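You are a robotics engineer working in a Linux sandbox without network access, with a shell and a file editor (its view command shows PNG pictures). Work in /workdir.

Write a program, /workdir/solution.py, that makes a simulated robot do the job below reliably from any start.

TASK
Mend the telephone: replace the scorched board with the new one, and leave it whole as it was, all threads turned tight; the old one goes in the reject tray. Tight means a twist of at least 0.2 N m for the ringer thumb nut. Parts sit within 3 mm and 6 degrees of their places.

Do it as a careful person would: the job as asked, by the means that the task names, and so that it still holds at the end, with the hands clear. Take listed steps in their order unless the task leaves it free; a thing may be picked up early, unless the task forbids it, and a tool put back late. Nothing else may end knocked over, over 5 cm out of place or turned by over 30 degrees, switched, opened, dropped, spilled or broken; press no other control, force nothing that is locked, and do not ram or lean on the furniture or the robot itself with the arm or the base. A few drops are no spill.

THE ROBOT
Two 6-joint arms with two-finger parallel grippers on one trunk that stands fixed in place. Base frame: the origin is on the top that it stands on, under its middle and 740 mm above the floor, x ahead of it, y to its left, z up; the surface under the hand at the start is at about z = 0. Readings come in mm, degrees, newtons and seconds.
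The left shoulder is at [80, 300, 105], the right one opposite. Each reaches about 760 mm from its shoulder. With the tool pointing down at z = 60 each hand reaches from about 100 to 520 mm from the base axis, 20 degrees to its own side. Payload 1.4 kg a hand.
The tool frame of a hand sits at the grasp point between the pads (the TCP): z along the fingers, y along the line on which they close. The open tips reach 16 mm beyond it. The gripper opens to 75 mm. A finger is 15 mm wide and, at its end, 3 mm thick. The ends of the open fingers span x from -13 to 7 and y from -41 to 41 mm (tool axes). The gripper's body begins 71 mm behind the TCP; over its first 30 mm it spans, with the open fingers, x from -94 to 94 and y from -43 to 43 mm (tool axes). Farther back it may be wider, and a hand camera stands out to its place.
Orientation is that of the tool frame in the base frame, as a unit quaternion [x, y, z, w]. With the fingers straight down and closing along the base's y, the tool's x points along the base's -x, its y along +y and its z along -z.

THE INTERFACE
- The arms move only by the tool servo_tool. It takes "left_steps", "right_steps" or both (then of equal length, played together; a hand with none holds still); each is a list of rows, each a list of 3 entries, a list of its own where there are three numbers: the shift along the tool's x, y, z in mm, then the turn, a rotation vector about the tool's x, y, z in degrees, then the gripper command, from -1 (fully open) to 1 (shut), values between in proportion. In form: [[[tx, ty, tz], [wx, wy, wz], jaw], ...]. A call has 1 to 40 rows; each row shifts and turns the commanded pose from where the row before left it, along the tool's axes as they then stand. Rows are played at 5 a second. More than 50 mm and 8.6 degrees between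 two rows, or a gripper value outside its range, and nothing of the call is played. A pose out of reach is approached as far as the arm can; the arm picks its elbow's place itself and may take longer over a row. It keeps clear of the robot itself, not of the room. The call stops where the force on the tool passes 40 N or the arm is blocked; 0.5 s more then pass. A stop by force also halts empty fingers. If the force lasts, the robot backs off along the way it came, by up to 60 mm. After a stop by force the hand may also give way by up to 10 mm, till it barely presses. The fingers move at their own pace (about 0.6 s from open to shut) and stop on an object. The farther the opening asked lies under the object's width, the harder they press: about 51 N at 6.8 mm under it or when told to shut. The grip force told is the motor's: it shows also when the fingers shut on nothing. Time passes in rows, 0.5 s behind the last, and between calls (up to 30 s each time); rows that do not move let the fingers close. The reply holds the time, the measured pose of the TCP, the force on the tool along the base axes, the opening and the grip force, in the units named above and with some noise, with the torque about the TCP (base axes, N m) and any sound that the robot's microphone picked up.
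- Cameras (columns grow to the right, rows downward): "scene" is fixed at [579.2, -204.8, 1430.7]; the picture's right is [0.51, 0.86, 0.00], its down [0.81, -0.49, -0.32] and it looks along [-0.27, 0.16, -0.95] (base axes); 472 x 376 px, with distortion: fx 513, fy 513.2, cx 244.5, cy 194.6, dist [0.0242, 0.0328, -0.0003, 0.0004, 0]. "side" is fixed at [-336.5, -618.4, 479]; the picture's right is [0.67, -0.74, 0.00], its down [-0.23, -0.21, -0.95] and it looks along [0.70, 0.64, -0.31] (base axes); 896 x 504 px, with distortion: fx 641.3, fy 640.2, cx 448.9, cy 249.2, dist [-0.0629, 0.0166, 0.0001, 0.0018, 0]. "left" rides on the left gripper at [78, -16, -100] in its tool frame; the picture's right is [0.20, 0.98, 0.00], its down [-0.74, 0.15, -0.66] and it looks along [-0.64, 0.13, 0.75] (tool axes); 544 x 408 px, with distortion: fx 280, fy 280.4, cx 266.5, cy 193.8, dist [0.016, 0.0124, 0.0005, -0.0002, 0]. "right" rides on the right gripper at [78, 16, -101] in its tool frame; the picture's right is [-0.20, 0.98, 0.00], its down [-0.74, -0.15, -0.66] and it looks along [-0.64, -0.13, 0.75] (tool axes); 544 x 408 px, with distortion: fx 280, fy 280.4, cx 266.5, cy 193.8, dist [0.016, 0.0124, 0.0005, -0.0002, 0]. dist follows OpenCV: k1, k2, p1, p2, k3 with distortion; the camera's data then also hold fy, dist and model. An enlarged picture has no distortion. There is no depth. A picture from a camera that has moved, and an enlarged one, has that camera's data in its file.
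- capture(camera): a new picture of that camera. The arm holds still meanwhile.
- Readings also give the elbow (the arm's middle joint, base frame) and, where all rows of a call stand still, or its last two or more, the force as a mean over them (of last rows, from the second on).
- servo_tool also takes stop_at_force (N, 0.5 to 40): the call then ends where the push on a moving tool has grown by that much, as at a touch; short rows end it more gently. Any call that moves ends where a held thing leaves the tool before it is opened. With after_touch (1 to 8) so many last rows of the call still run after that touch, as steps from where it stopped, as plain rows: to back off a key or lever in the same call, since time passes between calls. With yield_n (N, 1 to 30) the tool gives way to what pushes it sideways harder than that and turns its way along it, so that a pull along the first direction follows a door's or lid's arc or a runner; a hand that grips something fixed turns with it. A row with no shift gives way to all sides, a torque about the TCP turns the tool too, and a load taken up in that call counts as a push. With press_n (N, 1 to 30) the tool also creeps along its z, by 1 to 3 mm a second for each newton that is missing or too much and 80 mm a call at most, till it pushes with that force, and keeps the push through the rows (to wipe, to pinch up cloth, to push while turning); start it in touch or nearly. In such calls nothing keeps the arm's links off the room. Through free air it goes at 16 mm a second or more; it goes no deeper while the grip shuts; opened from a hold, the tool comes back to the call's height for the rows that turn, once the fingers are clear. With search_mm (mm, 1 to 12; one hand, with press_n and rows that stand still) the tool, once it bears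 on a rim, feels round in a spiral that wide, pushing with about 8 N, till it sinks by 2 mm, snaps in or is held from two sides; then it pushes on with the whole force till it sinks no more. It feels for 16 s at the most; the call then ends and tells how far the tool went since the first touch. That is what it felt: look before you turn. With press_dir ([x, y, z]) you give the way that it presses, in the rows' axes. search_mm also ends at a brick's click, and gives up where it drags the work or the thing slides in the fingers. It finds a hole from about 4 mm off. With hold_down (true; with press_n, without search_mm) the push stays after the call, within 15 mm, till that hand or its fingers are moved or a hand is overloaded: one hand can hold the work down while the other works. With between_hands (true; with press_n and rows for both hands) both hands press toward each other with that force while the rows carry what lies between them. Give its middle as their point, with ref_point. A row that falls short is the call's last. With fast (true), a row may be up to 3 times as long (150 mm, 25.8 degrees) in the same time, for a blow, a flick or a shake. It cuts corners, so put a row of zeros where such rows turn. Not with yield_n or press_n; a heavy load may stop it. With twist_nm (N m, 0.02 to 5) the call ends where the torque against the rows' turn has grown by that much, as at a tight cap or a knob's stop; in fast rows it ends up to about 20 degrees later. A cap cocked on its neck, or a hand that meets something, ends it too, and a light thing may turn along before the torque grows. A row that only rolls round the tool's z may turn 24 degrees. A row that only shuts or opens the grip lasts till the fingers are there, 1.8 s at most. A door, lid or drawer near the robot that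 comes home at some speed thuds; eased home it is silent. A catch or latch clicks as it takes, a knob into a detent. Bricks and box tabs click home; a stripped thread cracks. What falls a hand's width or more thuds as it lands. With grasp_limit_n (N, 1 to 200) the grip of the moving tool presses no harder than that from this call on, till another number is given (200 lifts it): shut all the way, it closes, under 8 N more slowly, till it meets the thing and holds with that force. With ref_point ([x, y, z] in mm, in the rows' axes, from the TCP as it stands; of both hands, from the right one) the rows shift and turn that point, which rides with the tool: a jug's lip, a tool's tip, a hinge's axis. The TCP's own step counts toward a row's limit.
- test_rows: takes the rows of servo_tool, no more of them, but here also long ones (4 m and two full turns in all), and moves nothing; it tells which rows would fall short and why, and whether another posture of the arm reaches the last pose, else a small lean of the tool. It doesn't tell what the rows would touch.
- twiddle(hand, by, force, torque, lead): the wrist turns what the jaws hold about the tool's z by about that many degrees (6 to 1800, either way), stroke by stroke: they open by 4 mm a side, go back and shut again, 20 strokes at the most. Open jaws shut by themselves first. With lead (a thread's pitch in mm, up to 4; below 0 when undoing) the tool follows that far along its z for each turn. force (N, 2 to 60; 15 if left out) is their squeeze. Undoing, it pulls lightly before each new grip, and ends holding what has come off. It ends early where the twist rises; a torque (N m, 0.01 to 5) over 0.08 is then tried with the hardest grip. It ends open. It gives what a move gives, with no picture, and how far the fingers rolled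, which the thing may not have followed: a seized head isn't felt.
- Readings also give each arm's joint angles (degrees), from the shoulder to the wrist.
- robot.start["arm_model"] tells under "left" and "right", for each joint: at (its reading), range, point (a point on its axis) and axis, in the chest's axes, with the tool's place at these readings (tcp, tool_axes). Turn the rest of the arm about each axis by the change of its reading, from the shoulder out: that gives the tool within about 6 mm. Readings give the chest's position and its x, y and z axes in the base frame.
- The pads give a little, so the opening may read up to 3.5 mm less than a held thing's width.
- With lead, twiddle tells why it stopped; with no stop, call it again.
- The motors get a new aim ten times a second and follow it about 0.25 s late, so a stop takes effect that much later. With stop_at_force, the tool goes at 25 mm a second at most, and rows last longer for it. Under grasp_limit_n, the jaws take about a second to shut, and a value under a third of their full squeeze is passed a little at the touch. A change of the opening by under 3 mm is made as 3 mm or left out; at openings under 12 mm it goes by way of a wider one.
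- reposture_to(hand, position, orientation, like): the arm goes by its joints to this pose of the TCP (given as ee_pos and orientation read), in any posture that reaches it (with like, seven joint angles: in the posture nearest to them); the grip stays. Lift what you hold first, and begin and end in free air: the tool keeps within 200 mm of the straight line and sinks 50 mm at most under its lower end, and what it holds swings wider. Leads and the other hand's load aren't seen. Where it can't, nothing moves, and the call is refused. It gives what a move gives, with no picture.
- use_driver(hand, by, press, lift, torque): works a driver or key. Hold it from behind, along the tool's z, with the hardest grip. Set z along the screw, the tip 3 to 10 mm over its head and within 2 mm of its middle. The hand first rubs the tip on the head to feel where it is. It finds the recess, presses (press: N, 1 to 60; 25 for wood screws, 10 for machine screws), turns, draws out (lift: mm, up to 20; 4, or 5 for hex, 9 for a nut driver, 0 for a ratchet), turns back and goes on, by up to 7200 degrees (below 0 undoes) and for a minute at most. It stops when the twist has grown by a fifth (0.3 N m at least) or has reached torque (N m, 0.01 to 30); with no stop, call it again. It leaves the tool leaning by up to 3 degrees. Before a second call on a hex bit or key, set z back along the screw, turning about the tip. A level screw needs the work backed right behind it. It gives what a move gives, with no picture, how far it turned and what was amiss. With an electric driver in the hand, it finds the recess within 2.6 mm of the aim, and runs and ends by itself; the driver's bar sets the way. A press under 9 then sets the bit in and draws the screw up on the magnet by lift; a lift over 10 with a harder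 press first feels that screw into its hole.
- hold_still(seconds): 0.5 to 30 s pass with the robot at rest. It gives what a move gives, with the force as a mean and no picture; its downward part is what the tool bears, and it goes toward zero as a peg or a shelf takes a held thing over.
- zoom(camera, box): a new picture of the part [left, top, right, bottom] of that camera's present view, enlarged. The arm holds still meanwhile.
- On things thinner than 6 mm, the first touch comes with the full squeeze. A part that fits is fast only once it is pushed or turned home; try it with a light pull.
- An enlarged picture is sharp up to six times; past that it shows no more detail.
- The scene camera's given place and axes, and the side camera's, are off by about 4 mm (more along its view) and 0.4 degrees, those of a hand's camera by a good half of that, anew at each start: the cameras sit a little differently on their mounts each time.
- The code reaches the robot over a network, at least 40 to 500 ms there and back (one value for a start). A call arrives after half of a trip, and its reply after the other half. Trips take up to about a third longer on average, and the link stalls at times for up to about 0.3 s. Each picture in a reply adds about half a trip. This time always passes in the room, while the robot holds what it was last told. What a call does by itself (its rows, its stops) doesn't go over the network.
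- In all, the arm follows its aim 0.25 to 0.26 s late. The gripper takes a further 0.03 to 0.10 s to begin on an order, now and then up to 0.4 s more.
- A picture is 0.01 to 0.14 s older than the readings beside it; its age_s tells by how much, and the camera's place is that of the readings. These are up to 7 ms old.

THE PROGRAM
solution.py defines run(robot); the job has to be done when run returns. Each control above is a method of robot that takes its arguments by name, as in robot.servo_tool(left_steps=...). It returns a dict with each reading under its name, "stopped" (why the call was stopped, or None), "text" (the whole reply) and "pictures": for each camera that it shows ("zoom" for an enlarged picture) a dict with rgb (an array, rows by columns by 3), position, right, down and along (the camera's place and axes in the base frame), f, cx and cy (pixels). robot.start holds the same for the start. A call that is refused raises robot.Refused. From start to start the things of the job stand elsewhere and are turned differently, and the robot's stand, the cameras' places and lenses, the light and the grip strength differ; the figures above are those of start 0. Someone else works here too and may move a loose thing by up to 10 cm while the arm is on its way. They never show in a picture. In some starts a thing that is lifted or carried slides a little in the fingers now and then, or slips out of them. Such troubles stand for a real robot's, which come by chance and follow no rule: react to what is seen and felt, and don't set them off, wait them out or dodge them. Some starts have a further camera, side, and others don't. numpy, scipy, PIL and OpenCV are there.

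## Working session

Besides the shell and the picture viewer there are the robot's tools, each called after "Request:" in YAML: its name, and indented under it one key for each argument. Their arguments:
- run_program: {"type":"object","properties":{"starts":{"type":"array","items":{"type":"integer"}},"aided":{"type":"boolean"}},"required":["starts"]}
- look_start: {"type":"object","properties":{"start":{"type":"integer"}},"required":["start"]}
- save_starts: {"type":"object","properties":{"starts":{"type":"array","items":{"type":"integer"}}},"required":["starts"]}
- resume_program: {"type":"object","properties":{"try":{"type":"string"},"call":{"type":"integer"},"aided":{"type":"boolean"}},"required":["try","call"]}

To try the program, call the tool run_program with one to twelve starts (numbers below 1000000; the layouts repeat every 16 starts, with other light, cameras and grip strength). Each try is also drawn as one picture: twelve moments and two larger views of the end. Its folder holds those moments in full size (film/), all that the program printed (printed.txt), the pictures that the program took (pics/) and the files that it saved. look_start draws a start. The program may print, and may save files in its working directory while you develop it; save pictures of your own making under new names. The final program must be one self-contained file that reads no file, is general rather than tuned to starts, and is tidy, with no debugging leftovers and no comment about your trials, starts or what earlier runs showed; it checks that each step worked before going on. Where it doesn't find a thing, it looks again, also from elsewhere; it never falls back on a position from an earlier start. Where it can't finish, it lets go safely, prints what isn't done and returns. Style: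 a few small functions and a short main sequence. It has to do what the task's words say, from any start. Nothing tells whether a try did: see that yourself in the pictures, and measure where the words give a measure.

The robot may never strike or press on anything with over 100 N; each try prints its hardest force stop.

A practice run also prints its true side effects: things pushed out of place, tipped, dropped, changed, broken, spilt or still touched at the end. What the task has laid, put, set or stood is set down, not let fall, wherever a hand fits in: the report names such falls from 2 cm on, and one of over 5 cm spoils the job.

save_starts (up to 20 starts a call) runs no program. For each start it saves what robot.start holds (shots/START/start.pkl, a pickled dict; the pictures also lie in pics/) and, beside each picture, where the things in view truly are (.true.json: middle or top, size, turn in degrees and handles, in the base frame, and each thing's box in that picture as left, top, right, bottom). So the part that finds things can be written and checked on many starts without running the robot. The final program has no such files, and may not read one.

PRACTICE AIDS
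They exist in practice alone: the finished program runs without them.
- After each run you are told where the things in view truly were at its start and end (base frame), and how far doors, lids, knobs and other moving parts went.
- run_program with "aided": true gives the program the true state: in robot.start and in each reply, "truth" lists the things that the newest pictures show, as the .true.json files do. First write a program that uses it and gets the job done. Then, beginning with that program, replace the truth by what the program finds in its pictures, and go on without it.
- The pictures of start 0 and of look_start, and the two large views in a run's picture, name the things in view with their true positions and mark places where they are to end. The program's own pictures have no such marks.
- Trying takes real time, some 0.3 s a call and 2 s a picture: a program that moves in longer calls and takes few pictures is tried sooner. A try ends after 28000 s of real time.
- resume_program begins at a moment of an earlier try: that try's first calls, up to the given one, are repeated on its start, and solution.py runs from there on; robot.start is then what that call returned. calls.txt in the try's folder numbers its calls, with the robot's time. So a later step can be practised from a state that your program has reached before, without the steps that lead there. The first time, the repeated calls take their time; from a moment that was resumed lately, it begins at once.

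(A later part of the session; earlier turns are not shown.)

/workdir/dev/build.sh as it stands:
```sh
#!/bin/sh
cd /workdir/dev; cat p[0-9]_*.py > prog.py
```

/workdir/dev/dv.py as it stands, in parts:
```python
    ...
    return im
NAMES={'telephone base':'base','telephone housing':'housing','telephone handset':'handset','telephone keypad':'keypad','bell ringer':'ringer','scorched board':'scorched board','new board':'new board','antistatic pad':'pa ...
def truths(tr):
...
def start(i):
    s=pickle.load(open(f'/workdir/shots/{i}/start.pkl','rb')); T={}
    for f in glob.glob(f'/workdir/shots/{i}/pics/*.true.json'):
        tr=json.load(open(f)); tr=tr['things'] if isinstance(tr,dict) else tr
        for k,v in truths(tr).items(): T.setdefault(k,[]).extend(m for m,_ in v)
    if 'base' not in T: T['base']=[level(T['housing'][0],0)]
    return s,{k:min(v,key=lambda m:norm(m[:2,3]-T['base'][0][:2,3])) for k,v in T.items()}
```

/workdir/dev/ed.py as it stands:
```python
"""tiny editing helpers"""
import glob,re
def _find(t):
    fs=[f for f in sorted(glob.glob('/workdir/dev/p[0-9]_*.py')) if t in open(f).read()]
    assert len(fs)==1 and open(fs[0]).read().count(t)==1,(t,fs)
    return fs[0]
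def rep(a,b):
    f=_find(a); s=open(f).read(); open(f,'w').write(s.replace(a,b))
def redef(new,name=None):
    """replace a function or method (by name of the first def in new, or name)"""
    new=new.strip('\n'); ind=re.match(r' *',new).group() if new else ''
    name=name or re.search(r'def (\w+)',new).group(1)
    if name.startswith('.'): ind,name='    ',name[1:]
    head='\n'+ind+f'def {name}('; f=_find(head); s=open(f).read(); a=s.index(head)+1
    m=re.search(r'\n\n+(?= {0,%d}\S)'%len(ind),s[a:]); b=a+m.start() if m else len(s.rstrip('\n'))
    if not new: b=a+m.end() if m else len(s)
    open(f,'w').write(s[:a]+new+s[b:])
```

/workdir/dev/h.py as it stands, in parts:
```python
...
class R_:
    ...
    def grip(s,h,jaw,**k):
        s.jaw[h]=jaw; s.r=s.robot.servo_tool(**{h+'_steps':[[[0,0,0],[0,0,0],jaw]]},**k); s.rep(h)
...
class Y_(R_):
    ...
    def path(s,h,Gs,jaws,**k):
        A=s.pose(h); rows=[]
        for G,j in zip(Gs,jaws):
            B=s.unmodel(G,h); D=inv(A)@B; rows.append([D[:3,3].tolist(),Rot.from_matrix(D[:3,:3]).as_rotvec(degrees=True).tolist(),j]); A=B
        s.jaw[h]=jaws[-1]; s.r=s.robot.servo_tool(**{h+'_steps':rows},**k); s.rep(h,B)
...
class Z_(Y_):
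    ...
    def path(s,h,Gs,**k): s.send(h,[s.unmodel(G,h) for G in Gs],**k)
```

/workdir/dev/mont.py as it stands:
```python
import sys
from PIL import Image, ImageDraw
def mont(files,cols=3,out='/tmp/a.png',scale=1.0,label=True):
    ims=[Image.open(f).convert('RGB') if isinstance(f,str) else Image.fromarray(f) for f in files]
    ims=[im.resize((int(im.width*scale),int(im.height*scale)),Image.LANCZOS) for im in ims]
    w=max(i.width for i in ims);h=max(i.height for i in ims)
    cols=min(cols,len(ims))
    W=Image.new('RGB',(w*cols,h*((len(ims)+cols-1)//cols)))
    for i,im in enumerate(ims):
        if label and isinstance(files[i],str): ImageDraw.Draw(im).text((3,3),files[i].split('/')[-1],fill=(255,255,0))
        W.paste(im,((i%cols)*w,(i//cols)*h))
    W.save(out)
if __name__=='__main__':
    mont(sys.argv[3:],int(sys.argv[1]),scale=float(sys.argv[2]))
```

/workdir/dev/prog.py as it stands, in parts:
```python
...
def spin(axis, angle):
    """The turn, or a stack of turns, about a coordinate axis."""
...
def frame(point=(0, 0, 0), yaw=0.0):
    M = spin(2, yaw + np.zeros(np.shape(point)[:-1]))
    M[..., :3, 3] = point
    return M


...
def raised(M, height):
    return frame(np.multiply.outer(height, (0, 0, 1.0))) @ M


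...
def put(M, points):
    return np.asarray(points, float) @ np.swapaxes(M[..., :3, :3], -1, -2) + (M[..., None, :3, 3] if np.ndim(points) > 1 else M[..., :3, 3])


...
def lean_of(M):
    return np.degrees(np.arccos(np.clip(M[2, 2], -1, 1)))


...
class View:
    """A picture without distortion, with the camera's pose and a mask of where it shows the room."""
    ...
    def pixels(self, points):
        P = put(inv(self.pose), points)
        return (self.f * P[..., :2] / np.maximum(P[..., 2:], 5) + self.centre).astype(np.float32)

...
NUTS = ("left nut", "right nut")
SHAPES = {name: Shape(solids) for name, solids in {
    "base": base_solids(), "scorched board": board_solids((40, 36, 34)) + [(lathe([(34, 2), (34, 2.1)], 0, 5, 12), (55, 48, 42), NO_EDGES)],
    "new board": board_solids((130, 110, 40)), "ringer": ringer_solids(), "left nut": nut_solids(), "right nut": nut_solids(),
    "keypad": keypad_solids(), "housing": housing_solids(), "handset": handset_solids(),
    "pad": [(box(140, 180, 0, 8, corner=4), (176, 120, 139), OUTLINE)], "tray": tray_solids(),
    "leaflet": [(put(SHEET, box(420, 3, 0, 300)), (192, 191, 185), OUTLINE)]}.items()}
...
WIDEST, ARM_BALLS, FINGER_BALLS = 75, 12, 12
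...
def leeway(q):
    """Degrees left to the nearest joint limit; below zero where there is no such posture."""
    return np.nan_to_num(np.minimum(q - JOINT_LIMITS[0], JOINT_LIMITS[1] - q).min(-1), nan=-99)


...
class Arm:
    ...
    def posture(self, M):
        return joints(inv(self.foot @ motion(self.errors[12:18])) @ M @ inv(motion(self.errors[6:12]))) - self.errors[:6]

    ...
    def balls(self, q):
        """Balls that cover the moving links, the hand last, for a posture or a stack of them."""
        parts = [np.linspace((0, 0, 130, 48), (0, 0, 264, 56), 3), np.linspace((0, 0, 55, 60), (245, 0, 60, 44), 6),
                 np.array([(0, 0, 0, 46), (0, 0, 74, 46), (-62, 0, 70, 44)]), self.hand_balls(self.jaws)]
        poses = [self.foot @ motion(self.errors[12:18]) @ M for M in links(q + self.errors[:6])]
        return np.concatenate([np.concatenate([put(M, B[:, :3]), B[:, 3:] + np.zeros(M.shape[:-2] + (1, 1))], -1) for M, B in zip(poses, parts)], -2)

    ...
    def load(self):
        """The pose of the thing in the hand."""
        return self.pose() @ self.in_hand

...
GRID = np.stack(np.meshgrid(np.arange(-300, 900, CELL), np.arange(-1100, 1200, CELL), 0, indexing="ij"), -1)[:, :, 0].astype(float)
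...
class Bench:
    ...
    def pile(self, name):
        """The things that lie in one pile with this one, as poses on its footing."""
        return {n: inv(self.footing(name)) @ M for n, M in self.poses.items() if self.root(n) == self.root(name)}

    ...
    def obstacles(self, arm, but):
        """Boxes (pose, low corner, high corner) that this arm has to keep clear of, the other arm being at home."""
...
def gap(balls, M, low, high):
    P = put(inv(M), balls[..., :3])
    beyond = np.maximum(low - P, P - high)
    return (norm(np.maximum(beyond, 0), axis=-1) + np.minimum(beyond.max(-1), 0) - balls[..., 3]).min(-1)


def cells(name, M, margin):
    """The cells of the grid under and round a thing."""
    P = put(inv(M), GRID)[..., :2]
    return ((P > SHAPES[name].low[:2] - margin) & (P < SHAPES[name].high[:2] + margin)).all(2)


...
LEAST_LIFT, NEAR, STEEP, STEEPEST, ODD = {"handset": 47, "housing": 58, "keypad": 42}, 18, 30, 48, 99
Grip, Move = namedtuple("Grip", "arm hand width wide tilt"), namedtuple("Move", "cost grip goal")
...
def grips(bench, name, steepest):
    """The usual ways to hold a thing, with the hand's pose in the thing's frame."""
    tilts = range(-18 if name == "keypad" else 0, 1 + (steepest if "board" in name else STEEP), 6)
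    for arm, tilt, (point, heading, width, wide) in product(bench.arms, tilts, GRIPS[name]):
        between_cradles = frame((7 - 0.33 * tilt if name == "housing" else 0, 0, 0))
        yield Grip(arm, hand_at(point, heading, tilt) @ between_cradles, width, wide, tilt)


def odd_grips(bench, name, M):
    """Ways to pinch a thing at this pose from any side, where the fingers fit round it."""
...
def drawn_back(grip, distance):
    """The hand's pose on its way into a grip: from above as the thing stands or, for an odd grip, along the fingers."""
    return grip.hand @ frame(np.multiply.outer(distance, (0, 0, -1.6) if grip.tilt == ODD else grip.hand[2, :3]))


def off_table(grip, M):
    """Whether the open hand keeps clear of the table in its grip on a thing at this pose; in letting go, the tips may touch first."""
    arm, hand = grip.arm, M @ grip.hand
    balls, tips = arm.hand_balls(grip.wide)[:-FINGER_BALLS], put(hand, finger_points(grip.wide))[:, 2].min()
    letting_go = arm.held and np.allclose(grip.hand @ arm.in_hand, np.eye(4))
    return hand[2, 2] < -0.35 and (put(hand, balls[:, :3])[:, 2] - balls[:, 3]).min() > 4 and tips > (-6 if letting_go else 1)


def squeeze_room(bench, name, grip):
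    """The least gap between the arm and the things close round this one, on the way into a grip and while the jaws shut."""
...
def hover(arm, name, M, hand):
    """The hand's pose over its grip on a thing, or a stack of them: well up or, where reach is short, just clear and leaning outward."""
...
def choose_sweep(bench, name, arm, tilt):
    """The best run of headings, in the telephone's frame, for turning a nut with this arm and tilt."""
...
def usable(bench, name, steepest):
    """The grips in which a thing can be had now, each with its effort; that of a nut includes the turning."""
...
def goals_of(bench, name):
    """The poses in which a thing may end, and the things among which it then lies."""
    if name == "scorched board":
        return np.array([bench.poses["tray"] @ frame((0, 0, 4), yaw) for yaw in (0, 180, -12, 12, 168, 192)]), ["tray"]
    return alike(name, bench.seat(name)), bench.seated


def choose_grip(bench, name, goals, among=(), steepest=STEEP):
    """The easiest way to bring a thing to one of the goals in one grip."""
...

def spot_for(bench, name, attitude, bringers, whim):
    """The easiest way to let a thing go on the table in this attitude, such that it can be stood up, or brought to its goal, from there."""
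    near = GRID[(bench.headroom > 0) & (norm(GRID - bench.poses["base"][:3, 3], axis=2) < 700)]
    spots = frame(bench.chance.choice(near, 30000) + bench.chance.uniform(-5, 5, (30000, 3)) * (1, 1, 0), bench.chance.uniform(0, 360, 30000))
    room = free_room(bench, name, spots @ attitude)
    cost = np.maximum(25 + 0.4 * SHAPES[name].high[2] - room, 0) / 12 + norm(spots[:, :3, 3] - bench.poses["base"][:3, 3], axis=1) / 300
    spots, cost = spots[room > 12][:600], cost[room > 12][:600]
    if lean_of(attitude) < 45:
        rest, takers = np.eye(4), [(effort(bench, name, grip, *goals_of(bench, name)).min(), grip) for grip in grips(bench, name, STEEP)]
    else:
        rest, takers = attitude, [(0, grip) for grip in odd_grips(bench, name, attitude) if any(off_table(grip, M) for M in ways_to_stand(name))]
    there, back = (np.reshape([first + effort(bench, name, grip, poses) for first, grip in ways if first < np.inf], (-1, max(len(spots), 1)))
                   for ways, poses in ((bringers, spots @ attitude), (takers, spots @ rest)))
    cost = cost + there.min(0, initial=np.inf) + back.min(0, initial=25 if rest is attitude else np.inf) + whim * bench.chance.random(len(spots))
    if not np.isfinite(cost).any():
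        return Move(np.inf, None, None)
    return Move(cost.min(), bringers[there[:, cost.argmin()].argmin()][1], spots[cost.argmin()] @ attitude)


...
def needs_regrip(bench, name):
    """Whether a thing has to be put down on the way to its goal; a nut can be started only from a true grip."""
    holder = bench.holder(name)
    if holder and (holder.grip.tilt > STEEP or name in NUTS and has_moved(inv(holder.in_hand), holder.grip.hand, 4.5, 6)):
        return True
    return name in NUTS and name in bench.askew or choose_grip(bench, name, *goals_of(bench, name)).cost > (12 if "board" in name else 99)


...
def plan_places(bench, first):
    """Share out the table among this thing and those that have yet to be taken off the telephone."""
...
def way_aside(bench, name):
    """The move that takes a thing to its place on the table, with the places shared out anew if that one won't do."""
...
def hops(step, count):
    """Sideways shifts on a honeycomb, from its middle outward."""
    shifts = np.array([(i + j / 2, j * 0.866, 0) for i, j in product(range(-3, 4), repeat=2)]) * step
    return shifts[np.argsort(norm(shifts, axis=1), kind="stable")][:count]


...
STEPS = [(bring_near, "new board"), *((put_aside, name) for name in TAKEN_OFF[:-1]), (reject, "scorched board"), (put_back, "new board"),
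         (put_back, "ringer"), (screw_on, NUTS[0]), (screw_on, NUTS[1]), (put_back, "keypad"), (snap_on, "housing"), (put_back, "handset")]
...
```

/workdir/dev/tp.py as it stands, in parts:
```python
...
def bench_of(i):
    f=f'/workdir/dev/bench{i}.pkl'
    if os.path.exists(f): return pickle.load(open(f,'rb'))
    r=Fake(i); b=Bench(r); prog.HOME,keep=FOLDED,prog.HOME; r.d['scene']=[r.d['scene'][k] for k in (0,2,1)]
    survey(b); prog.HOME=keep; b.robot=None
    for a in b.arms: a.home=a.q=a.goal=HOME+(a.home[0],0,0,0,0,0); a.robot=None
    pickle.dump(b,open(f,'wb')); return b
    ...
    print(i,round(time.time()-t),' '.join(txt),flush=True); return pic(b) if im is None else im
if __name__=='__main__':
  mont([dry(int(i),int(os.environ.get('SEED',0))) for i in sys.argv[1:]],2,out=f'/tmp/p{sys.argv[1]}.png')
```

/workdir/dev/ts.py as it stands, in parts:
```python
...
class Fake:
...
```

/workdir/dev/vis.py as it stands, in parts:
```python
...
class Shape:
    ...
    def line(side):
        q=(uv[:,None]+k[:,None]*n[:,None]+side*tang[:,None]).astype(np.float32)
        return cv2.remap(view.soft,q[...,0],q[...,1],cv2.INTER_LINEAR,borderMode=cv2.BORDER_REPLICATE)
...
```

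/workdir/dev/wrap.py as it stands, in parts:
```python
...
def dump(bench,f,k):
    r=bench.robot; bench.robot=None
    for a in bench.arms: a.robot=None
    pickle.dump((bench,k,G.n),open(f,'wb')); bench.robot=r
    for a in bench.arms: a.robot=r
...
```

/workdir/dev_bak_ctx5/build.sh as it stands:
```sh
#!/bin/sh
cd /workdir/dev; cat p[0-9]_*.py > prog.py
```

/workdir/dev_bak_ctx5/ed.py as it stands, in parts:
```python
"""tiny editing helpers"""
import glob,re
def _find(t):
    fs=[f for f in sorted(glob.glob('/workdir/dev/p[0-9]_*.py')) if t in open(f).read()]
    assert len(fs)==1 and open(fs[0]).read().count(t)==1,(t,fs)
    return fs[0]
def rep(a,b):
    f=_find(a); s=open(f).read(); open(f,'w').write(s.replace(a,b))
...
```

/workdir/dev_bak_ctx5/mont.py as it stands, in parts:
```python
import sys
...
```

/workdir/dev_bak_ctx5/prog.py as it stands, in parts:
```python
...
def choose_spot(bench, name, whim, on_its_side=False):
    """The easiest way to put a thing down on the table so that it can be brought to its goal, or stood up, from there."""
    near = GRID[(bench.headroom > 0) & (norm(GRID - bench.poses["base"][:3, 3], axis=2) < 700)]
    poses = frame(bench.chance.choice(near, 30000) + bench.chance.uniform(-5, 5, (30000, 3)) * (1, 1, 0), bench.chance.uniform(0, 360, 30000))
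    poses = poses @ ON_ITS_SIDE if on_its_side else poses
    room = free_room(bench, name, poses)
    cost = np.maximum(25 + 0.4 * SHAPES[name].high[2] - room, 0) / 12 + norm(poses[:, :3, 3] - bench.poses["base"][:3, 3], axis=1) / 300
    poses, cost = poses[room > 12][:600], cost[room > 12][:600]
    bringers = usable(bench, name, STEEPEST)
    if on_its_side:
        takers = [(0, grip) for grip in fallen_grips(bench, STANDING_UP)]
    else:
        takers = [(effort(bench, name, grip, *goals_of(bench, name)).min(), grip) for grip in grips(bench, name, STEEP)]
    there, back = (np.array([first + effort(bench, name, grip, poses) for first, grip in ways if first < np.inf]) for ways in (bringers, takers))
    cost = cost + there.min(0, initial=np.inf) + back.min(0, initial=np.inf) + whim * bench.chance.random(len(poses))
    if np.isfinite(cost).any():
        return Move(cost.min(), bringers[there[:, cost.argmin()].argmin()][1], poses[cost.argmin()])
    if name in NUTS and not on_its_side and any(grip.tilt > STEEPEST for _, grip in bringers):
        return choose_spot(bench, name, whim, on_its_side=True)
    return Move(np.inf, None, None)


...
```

View /tmp/a.png

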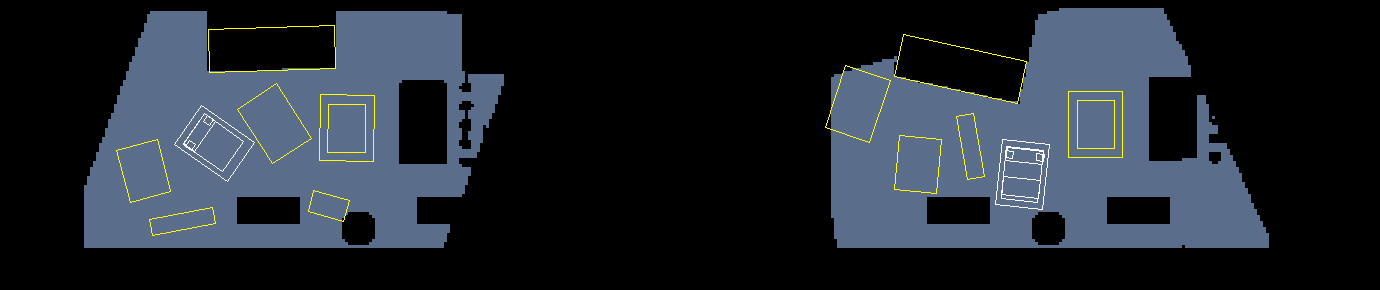

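```bash
cd /workdir/dev && grep -h -B1 "has been moved" ../runs/0*/log.txt | grep "look" | sed 's/  */ /g' | cut -c1-130; cat > t55.py <<'E'
"""how often can a part not be had after it has been slid by 55..95 mm?"""
from dv import *
import tp,os
def states(i,seed):
    b=tp.bench_of(i); b.chance=np.random.default_rng(seed)
    def snap(name): c=copy(b); c.poses=dict(b.poses); c.seated=set(b.seated); c.askew=set(); c.places=dict(b.places); return name,c
    def do(name,c,g,goal): b.seated.discard(name); b.poses[name]=goal
    for step,name in STEPS:
        if step is bring_near:
            yield snap(name); plan_places(b,name)
            if name in b.places: do(name,*way_aside(b,name))
        elif step is put_aside: do(name,*way_aside(b,name))
        else:
            if needs_regrip(b,name): do(name,*way_aside(b,name))
            if name not in b.seated: yield snap(name)
            do(name,*choose_grip(b,name,*goals_of(b,name)))
            if step is not reject: b.seated.add(name)
def slides(b,name,n,rng):
    M=b.poses[name]; out=[]
    _,T=start(b.layout); tr=T['tray'][:2,3]
    for _ in range(200):
        a=rng.uniform(0,2*np.pi); N=frame(rng.uniform(55,95)*np.array([np.cos(a),np.sin(a),0]))@M@spin(2,rng.uniform(-10,10))
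        c=cells(name,N,3); P=put(N,SHAPES[name].hull)
        if any((c&cells(o,K,0)).any() for o,K in b.poses.items() if o not in (name,'leaflet') and not (o=='pad' and name=='new board')): continue
        if (c&(norm(GRID,axis=2)<50)).any() or any((c&(abs(GRID-a.foot[:3,3])[...,:2]<(40,100)).all(2)).any() for a in b.arms): continue
        L=put(inv(b.poses['leaflet']),P)
        if ((abs(L[:,0])<210)&(L[:,1]>-96)).any() or (P[:,:2]>tr+(385+30,870+30)).any() or P[:,0].min()<tr[0]-405-30: continue
        if (c&(b.headroom==0)&(GRID[...,1]<tr[1]-120)&(GRID[...,0]>tr[0]-150)).any(): continue
        out.append(N)
        if len(out)==n: break
    return out
if __name__=='__main__':
  rng=np.random.default_rng(0); bad=[]; tot={}
  for i in map(int,sys.argv[1:]):
    t=time.time(); line=[]
    for name,b in states(i,int(os.environ.get('SEED',0))):
        b.layout=i; M=b.poses[name]; S=slides(b,name,6 if name in NUTS else 14,rng); f=0
        for N in S:
            b.poses[name]=N
            if not usable(b,name,STEEPEST): f+=1; c=copy(b); c.poses=dict(b.poses); bad.append((i,name,c,M))
        line.append(f'{name[:2]}{name[-1]} {f}/{len(S)}'); tot.setdefault(name,[]).append(f/max(len(S),1))
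    print(i,round(time.time()-t),*line,flush=True)
  print({k:round(np.mean(v),2) for k,v in tot.items()})
  pickle.dump(bad,open(f'/tmp/bad{sys.argv[1]}.pkl','wb'))
E
cat > t55.sh <<'E'
export OMP_NUM_THREADS=1 OPENBLAS_NUM_THREADS=1
(python3 t55.py 0 1 2 3 4 5 6 7 > /tmp/o1 2>&1 & python3 t55.py 8 9 10 11 12 13 14 15 > /tmp/o2 2>&1; wait); cat /tmp/o1 /tmp/o2
E
time sh t55.sh
```

```text
 466 926 look left nut [0.59] [2.0, 3.0] moved [-2.5, -1.4, -0.0, 0.0, 0.0, 31.5] arm [-0.0, -0.0, -0.0] T[-10.8, -10.1, -0.0, -14
 857 1750 look handset [0.38] [-0.0, 2.9] moved [-80.1, 34.6, 0.0, -0.0, -0.0, -0.5] arm [0.0, 0.0, 0.0] T[5.1, 7.0, 0.0, -0.1] 0
 669 1298 look right nut [0.71] [-0.0, 2.6] moved [-39.1, 41.7, 0.0, -0.0, 0.0, 0.1] arm [0.0, -0.0, 0.0] T[-11.2, 4.9, 0.0, -177.
 798 1716 look keypad [0.66] [-0.0, 5.9] moved [16.2, -68.5, 0.2, -0.0, -0.0, -0.5] arm [0.1, 0.1, 0.3] T[11.1, -7.9, 0.2, -0.5] 0
 784 1678 look housing [0.41] [-0.0, 4.9] moved [27.2, 77.9, -0.1, -0.1, -0.1, -1.6] arm [-0.1, 0.1, -0.4] T[-0.2, -3.1, -0.1, -0.
 814 1625 look housing [0.42] [-0.0, 5.0] moved [65.3, -50.6, 0.3, -0.1, -0.1, -7.0] arm [-0.0, 0.1, 0.9] T[-1.8, 5.8, 0.3, 0.7] 0
0 35 ned 2/14 ned 3/14 rir 0/14 let 1/6 rit 2/6 ked 4/14 hog 2/14 hat 12/14
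1 35 ned 1/14 ned 6/14 rir 4/14 let 2/6 rit 1/6 ked 0/14 hog 0/14 hat 0/14
2 32 ned 0/14 ned 1/14 rir 6/14 let 1/6 rit 0/6 ked 3/14 hog 13/14 hat 8/14
3 32 ned 0/14 ned 4/14 rir 1/14 let 5/6 rit 2/6 ked 0/14 hog 7/14 hat 8/14
4 29 ned 0/14 ned 0/14 rir 0/14 let 1/6 rit 4/6 ked 3/14 hog 0/4 hat 0/14
5 27 ned 4/14 ned 0/14 rir 1/14 let 5/6 rit 1/6 ked 0/14 hog 5/14 hat 7/14
6 37 ned 9/14 ned 5/14 rir 11/14 let 2/6 rit 0/6 ked 0/14 hog 1/14 hat 2/14
7 26 ned 0/14 ned 0/14 rir 0/14 let 0/6 rit 1/6 ked 0/14 hog 11/14 hat 10/14
{'new board': np.float64(0.16), 'ringer': np.float64(0.21), 'left nut': np.float64(0.35), 'right nut': np.float64(0.23), 'keypad': np.float64(0.09), 'housing': np.float64(0.35), 'handset': np.float64(0.42)}
8 31 ned 0/14 ned 1/14 rir 6/14 let 0/6 rit 2/6 ked 0/14 hog 2/14 hat 3/14
9 30 ned 5/14 ned 5/14 rir 2/14 let 5/6 rit 0/6 ked 9/14 hog 1/14 hat 9/14
10 32 ned 1/14 ned 4/14 rir 3/14 let 0/6 rit 0/6 ked 0/14 hog 1/14 hat 3/14
11 36 ned 6/14 scd 3/14 ned 10/14 rir 6/14 let 2/6 rit 1/6 ked 11/14 hog 13/14 hat 3/14
12 32 ned 3/14 ned 6/14 rir 1/14 let 1/6 rit 5/6 ked 1/14 hog 0/14 hat 8/14
13 32 ned 3/14 ned 2/14 rir 0/14 let 5/6 rit 3/6 ked 3/14 hog 3/14 hat 0/14
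14 34 ned 2/14 ned 4/14 rir 8/14 let 3/6 rit 2/6 ked 4/14 hog 10/14 hat 10/14
15 34 ned 1/14 ned 7/14 rir 9/14 let 1/6 rit 0/6 ked 0/14 hog 11/14 hat 1/14
{'new board': np.float64(0.27), 'ringer': np.float64(0.31), 'left nut': np.float64(0.35), 'right nut': np.float64(0.27), 'keypad': np.float64(0.25), 'housing': np.float64(0.37), 'handset': np.float64(0.33), 'scorched board': np.float64(0.21)}
real	4m20.880s
user	8m26.252s
sys	0m1.372s
```

```bash
cd /workdir/dev && cat > t56.py <<'E'
from dv import *
from collections import Counter
bad=pickle.load(open('/tmp/bad0.pkl','rb'))+pickle.load(open('/tmp/bad8.pkl','rb'))
def why(b,name):
    M=b.poses[name]; best=None
    names=[n for n in b.poses if n not in (name,'pad','leaflet')]+['leaflet','mast','trunk','wallx','wally','other','otherfoot']
    for g in grips(b,name,48):
        arm=g.arm; poses=M[None]
        low, near = arm.posture(poses @ g.hand), arm.posture(poses @ drawn_back(g, NEAR)); high=arm.posture(hover(arm, name, poses, g.hand))
        lw=leeway(np.array([low,near,high])).ravel()
        if lw.min()<=3: c=(-200+lw.min(),'reach '+['low','near','high'][lw.argmin()])
        else:
            cs=[]
            for tag,q in (('low',low),('high',high)):
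                B=arm.balls(q); cs+=[(gap(B,*t)[0],f'{tag} {n if n in ("leaflet","mast","trunk","wallx","wally","other","otherfoot") else "thing"}') for n,t in zip(names,b.obstacles(arm,(name,'pad')))]
                cs.append((gap(B[:,ARM_BALLS:],arm.foot,(-56,-56,0),(56,56,220))[0],tag+' own'))
            c=min(cs)
            if c[0]>6: c=(6,'load only')
        best=max(best or c,c)
    return best
C=Counter(); R={}
for i,name,b,M in bad:
    v,k=why(b,name); C[k]+=1; R.setdefault(k,[]).append((name[:2]+name[-1],round(v)))
for k,n in C.most_common(): print(k,n,dict(Counter(a for a,_ in R[k])),np.percentile([v for _,v in R[k]],[10,50,90]))
print(len(bad))
E
python t56.py
```

```text
load only 199 {'ned': 90, 'hog': 49, 'hat': 27, 'ked': 11, 'let': 3, 'rir': 16, 'scd': 3} [6. 6. 6.]
low thing 51 {'rit': 9, 'let': 10, 'rir': 3, 'hat': 27, 'ked': 2} [-26.  -5.   4.]
high wally 34 {'let': 4, 'hog': 17, 'hat': 6, 'rir': 5, 'ked': 2} [-29.4 -10.    3. ]
low own 29 {'rit': 3, 'let': 5, 'hat': 10, 'hog': 6, 'ked': 3, 'rir': 2} [-18.4   2.    5. ]
high own 20 {'ked': 1, 'let': 6, 'hat': 5, 'rit': 2, 'ned': 1, 'rir': 5} [-12.1  -2.5   4. ]
high mast 19 {'ked': 9, 'let': 1, 'hat': 1, 'rir': 4, 'rit': 4} [-18.4  -6.    3.6]
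low leaflet 16 {'rir': 9, 'rit': 2, 'hat': 4, 'let': 1} [-25.5  -3.5   1.5]
low trunk 15 {'ked': 5, 'hat': 1, 'rir': 7, 'rit': 2} [-19.6  -6.    1.2]
low wally 10 {'hog': 3, 'hat': 2, 'let': 3, 'ked': 2} [-22.9  -7.    2.4]
low mast 9 {'let': 1, 'hat': 1, 'ked': 3, 'rit': 2, 'rir': 2} [-15.   -6.   -0.6]
reach low 6 {'ned': 4, 'hog': 2} [-299. -299. -299.]
reach near 6 {'rir': 3, 'hog': 3} [-299. -299. -252.]
high leaflet 2 {'rir': 2} [-3.7 -2.5 -1.3]
416
```

```bash
cd /workdir && ls runs/041_start47/film | tail -5; ls runs/041_start47/dbg | tail -4; python dev/mont.py 2 1 $(ls runs/041_start47/film/* | tail -1) $(ls runs/041_start47/dbg/*.jpg | tail -1)
```

```text
07_764s.png
08_948s.png
09_1108s.png
10_1376s.png
11_1652s.png
v0811_base.jpg
v0811_base.pkl
v0814_housing.jpg
v0814_housing.pkl
```

View /tmp/a.png

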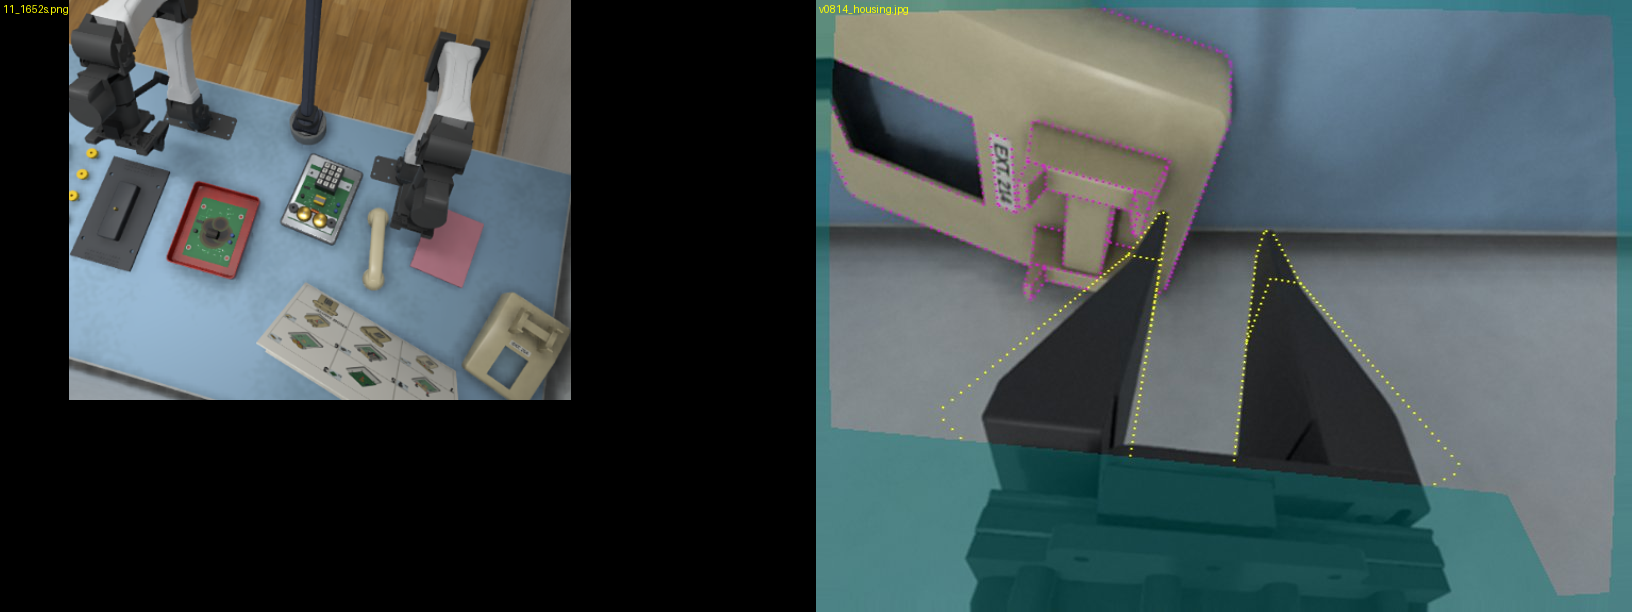

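```bash
cd /workdir/dev && python - <<'E'
from dv import *
from ts import Fake
ims=[]
for i in (15,0,5,4,8,11):
    s,T=start(i); v=View(Fake(i).d['scene'][1][0]); im=cv2.resize(v.rgb,None,fx=1.3,fy=1.3); tr=T['tray'][:2,3]; b=pickle.load(open(f'bench{i}.pkl','rb')); print(i,tr+(385,870),b.walls)
    for d,c in ((0,(255,0,0)),(50,(0,255,0)),(100,(0,255,255))):
        for x in range(-1200,700,80): cv2.circle(im,tuple((v.pixels(np.array([x,tr[1]+870+d,-740.]))*1.3).astype(int).tolist()),2,c,-1)
    for x in range(-100,700,40): cv2.circle(im,tuple((v.pixels(np.array([x,tr[1]+870,0.]))*1.3).astype(int).tolist()),2,(255,0,255),-1)
    ims.append(im)
mont(ims,3)
E
```

```text
15 [730. 720.] [720. 720.]
0 [730. 620.] [730. 610.]
5 [ 730. 1120.] [ 740. 1140.]
4 [730. 920.] [730. 930.]
8 [680. 670.] [670. 670.]
11 [730. 620.] [720. 610.]
```

View /tmp/a.png

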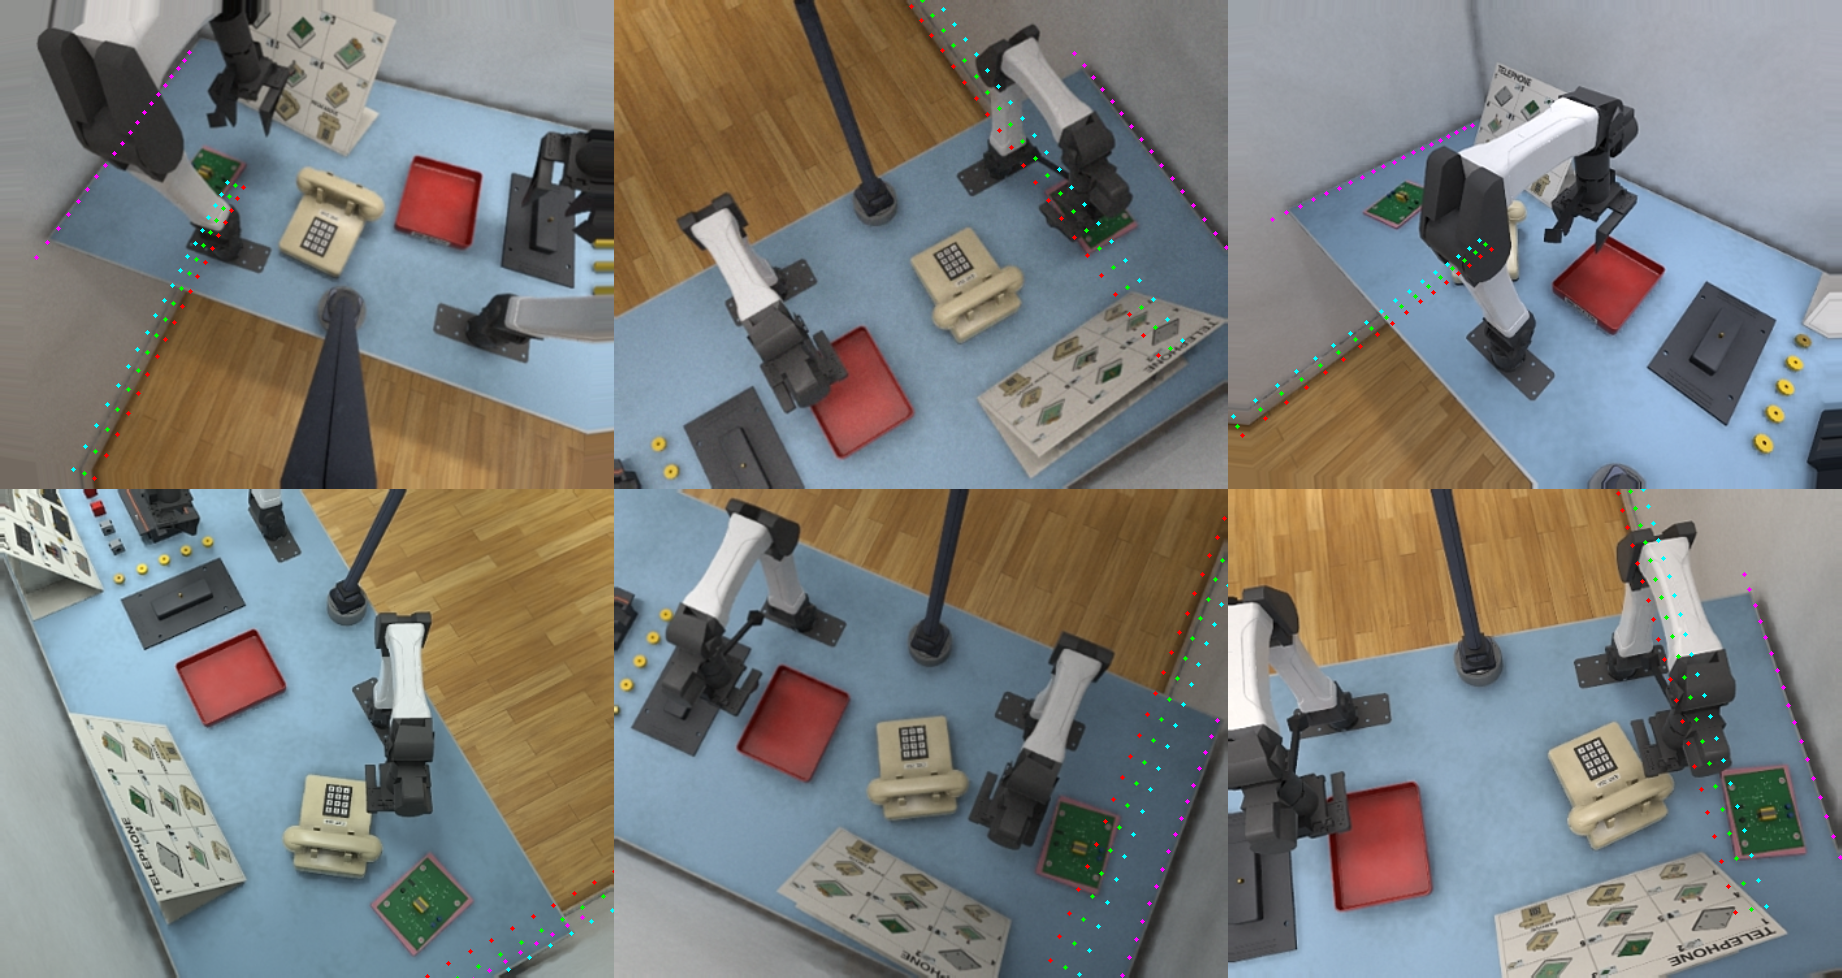

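```bash
cd /workdir/dev && cat > /tmp/e.py <<'E'
import sys; sys.path.insert(0,'/workdir/dev')
from ed import *
redef('''
def effort(bench, name, grip, poses, among=(), snug=False):
    """How awkward it is to have a thing at each of these poses, all in one attitude, and to lift it; inf where it can't be done.

    Snug is for a thing that has come to lie in a tight place: it rises straight out of it, and the arm does without its margins.
    """
    arm, cost, but = grip.arm, np.full(len(poses), np.inf), (name, "pad", *among)
    if not len(poses) or not off_table(grip, poses[0]):
        return cost
    low, near = arm.posture(poses @ grip.hand), arm.posture(poses @ drawn_back(grip, NEAR))
    clear, high = arm.posture(raised(poses, LEAST_LIFT.get(name, 32)) @ grip.hand), arm.posture(hover(arm, name, poses, grip.hand))
    can, load = leeway(np.array([low, near, high])).min(0) > 3, None if snug else (name, inv(grip.hand))
    if can.any():
        room = np.minimum(bench.room(arm, low[can], None, but, -99), bench.room(arm, high[can], load, but, -99))
        spare, reach = leeway(np.array([low[can], clear[can]])).min(0), norm(poses[can, :2, 3] - arm.foot[:2, 3], axis=1)
        lean = 180 - lean_of(poses[0] @ grip.hand)
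        cost[can] = np.clip(14 - spare, 0, 20) / 4 + np.maximum(30 - room, 0) / 10 + reach / 400 + (lean / 25) ** 2
        cost[can] += np.where(room > (-12 if snug else 6), np.maximum(6 - room, 0) / 2, np.inf)
    return cost
''')
redef('''
def with_turning(bench, name, ways):
    """Of these grips with their efforts, the possible ones; that of a nut comes to include the turning."""
    ways = [way for way in ways if way[0] < np.inf]
    if name in NUTS:
        turning = {way: choose_sweep(bench, name, *way).cost for way in {(grip.arm, grip.tilt) for _, grip in ways}}
        ways = [(cost + turning[grip.arm, grip.tilt], grip) for cost, grip in ways]
    return [way for way in ways if way[0] < np.inf]


def usable(bench, name, steepest):
    """The grips in which a thing can be had now, each with its effort: easy ones if there are any, else all that can be squeezed in."""
    holder = bench.holder(name)
    if holder:
        return [(0, holder.grip._replace(hand=inv(holder.in_hand)))]
    M, usual = bench.poses[name], list(grips(bench, name, steepest))
    easy = [] if name in bench.askew else [(effort(bench, name, grip, M[None], bench.pile(name))[0], grip) for grip in usual]
    easy = with_turning(bench, name, easy)
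    if easy or name in bench.seated:
        return easy
    snug = [(effort(bench, name, grip, M[None], bench.poses, True)[0], grip) for grip in [*usual, *odd_grips(bench, name, M)]]
    snug = [(cost + (grip.tilt == ODD), grip, squeeze_room(bench, name, grip)) for cost, grip in snug if cost < np.inf]
    return [(cost + max(6 - room, 0), grip) for cost, grip, room in snug if room > 0.5]
''','usable')
E
python /tmp/e.py; grep -n "usable(" p*.py | grep -v prog.py
```

```text
p5_plan.py:127:def usable(bench, name, steepest):
p5_plan.py:157:    for now, grip in usable(bench, name, steepest):
p5_plan.py:203:    bringers, best, middle = usable(bench, name, STEEPEST), Move(np.inf, None, None), SHAPES[name].middle
p6_skills.py:530:        grip = min(usable(bench, name, STEEP), key=lambda way: way[0])[1]
```

```bash
cd /workdir/dev && cat > /tmp/e.py <<'E'
import sys; sys.path.insert(0,'/workdir/dev')
from ed import *
redef('''
def usable(bench, name, steepest):
    """The grips in which a thing can be had now, each with its effort: easy ones if there are any, else all that can be squeezed in."""
    holder = bench.holder(name)
    if holder:
        return [(0, holder.grip._replace(hand=inv(holder.in_hand)))]
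    M, usual, any_way = bench.poses[name], list(grips(bench, name, steepest)), steepest > STEEP
    easy = [] if name in bench.askew else [(effort(bench, name, grip, M[None], bench.pile(name))[0], grip) for grip in usual]
    easy = with_turning(bench, name, easy)
    if easy or name in bench.seated:
        return easy
    snug = [(effort(bench, name, grip, M[None], bench.poses, True)[0], grip) for grip in [*usual, *(odd_grips(bench, name, M) if any_way else ())]]
    snug = [(cost + (grip.tilt == ODD), grip, squeeze_room(bench, name, grip)) for cost, grip in snug if cost < np.inf]
    snug = [(cost + max(6 - room, 0), grip) for cost, grip, room in snug if room > 0.5]
    return snug if any_way else with_turning(bench, name, snug)
''')
rep('''        rest, takers = np.eye(4), [(effort(bench, name, grip, *goals_of(bench, name)).min(), grip) for grip in grips(bench, name, STEEP)]
''','''        takers = [(effort(bench, name, grip, *goals_of(bench, name)).min(), grip) for grip in grips(bench, name, STEEP)]
        rest, takers = np.eye(4), with_turning(bench, name, takers)
''')
E
python /tmp/e.py; sh build.sh; cat > t57.py <<'E'
from dv import *
from collections import Counter
bad=pickle.load(open('/tmp/bad0.pkl','rb'))+pickle.load(open('/tmp/bad8.pkl','rb'))
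still=[x for x in bad if not usable(x[2],x[1],48)]
print(len(bad),len(still),Counter(x[1] for x in still)); pickle.dump(still,open('/tmp/still.pkl','wb'))
E
time python t57.py; sed -e "s#^bad=.*#bad=pickle.load(open('/tmp/still.pkl','rb'))#" t56.py > t58.py; python t58.py
```

```text
416 27 Counter({'keypad': 6, 'ringer': 5, 'handset': 5, 'housing': 5, 'new board': 4, 'left nut': 2})
high wally 8 {'hat': 3, 'hog': 4, 'ked': 1} [-39.5 -26.5 -19.4]
reach low 4 {'ned': 4} [-299. -299. -299.]
low leaflet 3 {'rir': 3} [-35.8 -19.  -16.6]
low thing 3 {'let': 2, 'hat': 1} [-29.2  -6.    2. ]
low trunk 2 {'ked': 2} [-19.9 -19.5 -19.1]
low wally 2 {'hat': 1, 'hog': 1} [-30.1 -26.5 -22.9]
reach near 2 {'rir': 2} [-289.6 -252.  -214.4]
high mast 2 {'ked': 2} [-21.8 -21.  -20.2]
low mast 1 {'ked': 1} [-19. -19. -19.]
27
real	4m43.312s
user	5m16.559s
sys	0m1.711s
```

```bash
cd /workdir/dev && python - <<'E'
s=open('t55.py').read()
s=s.replace("if not usable(b,name,STEEPEST): f+=1; c=copy(b); c.poses=dict(b.poses); bad.append((i,name,c,M))",
"""u=usable(b,name,STEEPEST)
            if not u: f+=1; c=copy(b); c.poses=dict(b.poses); bad.append((i,name,c,M)); K['none']+=1; continue
            g=min(u,key=lambda w:w[0])[1]; r=b.room(g.arm,g.arm.posture(N@g.hand)[None],None,(name,*b.poses),-99)[0]
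            K['odd' if g.tilt==ODD else 'neg' if r<0 else 'ok']+=1""")
s=s.replace("bad=[]; tot={}","bad=[]; tot={}; K=__import__('collections').Counter()").replace("  pickle.dump(bad","  print(K)\n  pickle.dump(bad").replace("6 if name in NUTS else 14","5 if name in NUTS else 9").replace("print(i,round(time.time()-t),*line,flush=True)","pass")
open('t55.py','w').write(s)
E
time sh t55.sh; cat > /tmp/e.py <<'E'
import sys; sys.path.insert(0,'/workdir/dev')
from ed import *
rep("cost = np.maximum(25 + 0.4 * SHAPES[name].high[2] - room, 0) / 12 + norm(","cost = (np.maximum(100 - room, 0) / 40) ** 2 + norm(")
E
python /tmp/e.py; sh build.sh
```

```text
{'new board': np.float64(0.03), 'ringer': np.float64(0.04), 'left nut': np.float64(0.02), 'right nut': np.float64(0.0), 'keypad': np.float64(0.01), 'housing': np.float64(0.0), 'handset': np.float64(0.03)}
Counter({'ok': 454, 'odd': 35, 'none': 11, 'neg': 6})
{'new board': np.float64(0.0), 'ringer': np.float64(0.04), 'left nut': np.float64(0.0), 'right nut': np.float64(0.0), 'keypad': np.float64(0.01), 'housing': np.float64(0.1), 'handset': np.float64(0.0), 'scorched board': np.float64(0.0)}
Counter({'ok': 442, 'odd': 66, 'none': 11, 'neg': 2})
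real	5m6.930s
user	9m28.115s
sys	0m1.412s
```

```bash
cd /workdir/dev && time sh t55.sh
```

```text
{'new board': np.float64(0.04), 'ringer': np.float64(0.01), 'left nut': np.float64(0.02), 'right nut': np.float64(0.0), 'keypad': np.float64(0.01), 'housing': np.float64(0.0), 'handset': np.float64(0.08)}
Counter({'ok': 461, 'odd': 33, 'none': 15, 'neg': 3})
{'new board': np.float64(0.0), 'ringer': np.float64(0.14), 'left nut': np.float64(0.02), 'right nut': np.float64(0.0), 'keypad': np.float64(0.01), 'housing': np.float64(0.04), 'handset': np.float64(0.04), 'scorched board': np.float64(0.0)}
Counter({'ok': 438, 'odd': 60, 'none': 18, 'neg': 5})
real	4m21.484s
user	8m22.606s
sys	0m1.184s
```

```bash
cd /workdir/dev && cat > /tmp/e.py <<'E'
import sys; sys.path.insert(0,'/workdir/dev')
from ed import *
rep("cost = (np.maximum(100 - room, 0) / 40) ** 2 + norm(","cost = np.maximum(25 + 0.4 * SHAPES[name].high[2] - room, 0) / 12 + norm(")
rep('''    return Move(cost.min(), bringers[there[:, cost.argmin()].argmin()][1], spots[cost.argmin()] @ attitude)
''','''    few = np.argsort(cost)[:50]
    best = few[(cost[few] + crampedness(bench, name, spots[few])).argmin()]
    return Move(cost[best], bringers[there[:, best].argmin()][1], spots[best] @ attitude)
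''')
rep('''def spot_for(''','''def crampedness(bench, name, spots):
    """The mean effort of taking a thing up a hand's breadth from each of these spots, which is high near walls and the limits of reach."""
    round_about = (frame(hops(80, 7)[1:])[:, None] @ spots).reshape(-1, 4, 4)
    efforts = [effort(bench, name, grip, round_about, bench.poses, True) for grip in grips(bench, name, STEEP)]
    return np.min(efforts, 0, initial=20).reshape(6, -1).mean(0)


def spot_for(''')
E
python /tmp/e.py; sh build.sh; time sh t55.sh
```

```text
{'new board': np.float64(0.02), 'ringer': np.float64(0.01), 'left nut': np.float64(0.0), 'right nut': np.float64(0.0), 'keypad': np.float64(0.0), 'housing': np.float64(0.0), 'handset': np.float64(0.03)}
Counter({'ok': 477, 'odd': 17, 'none': 6, 'neg': 2})
{'new board': np.float64(0.0), 'ringer': np.float64(0.0), 'left nut': np.float64(0.0), 'right nut': np.float64(0.0), 'keypad': np.float64(0.0), 'housing': np.float64(0.0), 'handset': np.float64(0.0), 'scorched board': np.float64(0.0)}
Counter({'ok': 488, 'odd': 31})
real	4m25.466s
user	8m34.909s
sys	0m1.160s
```

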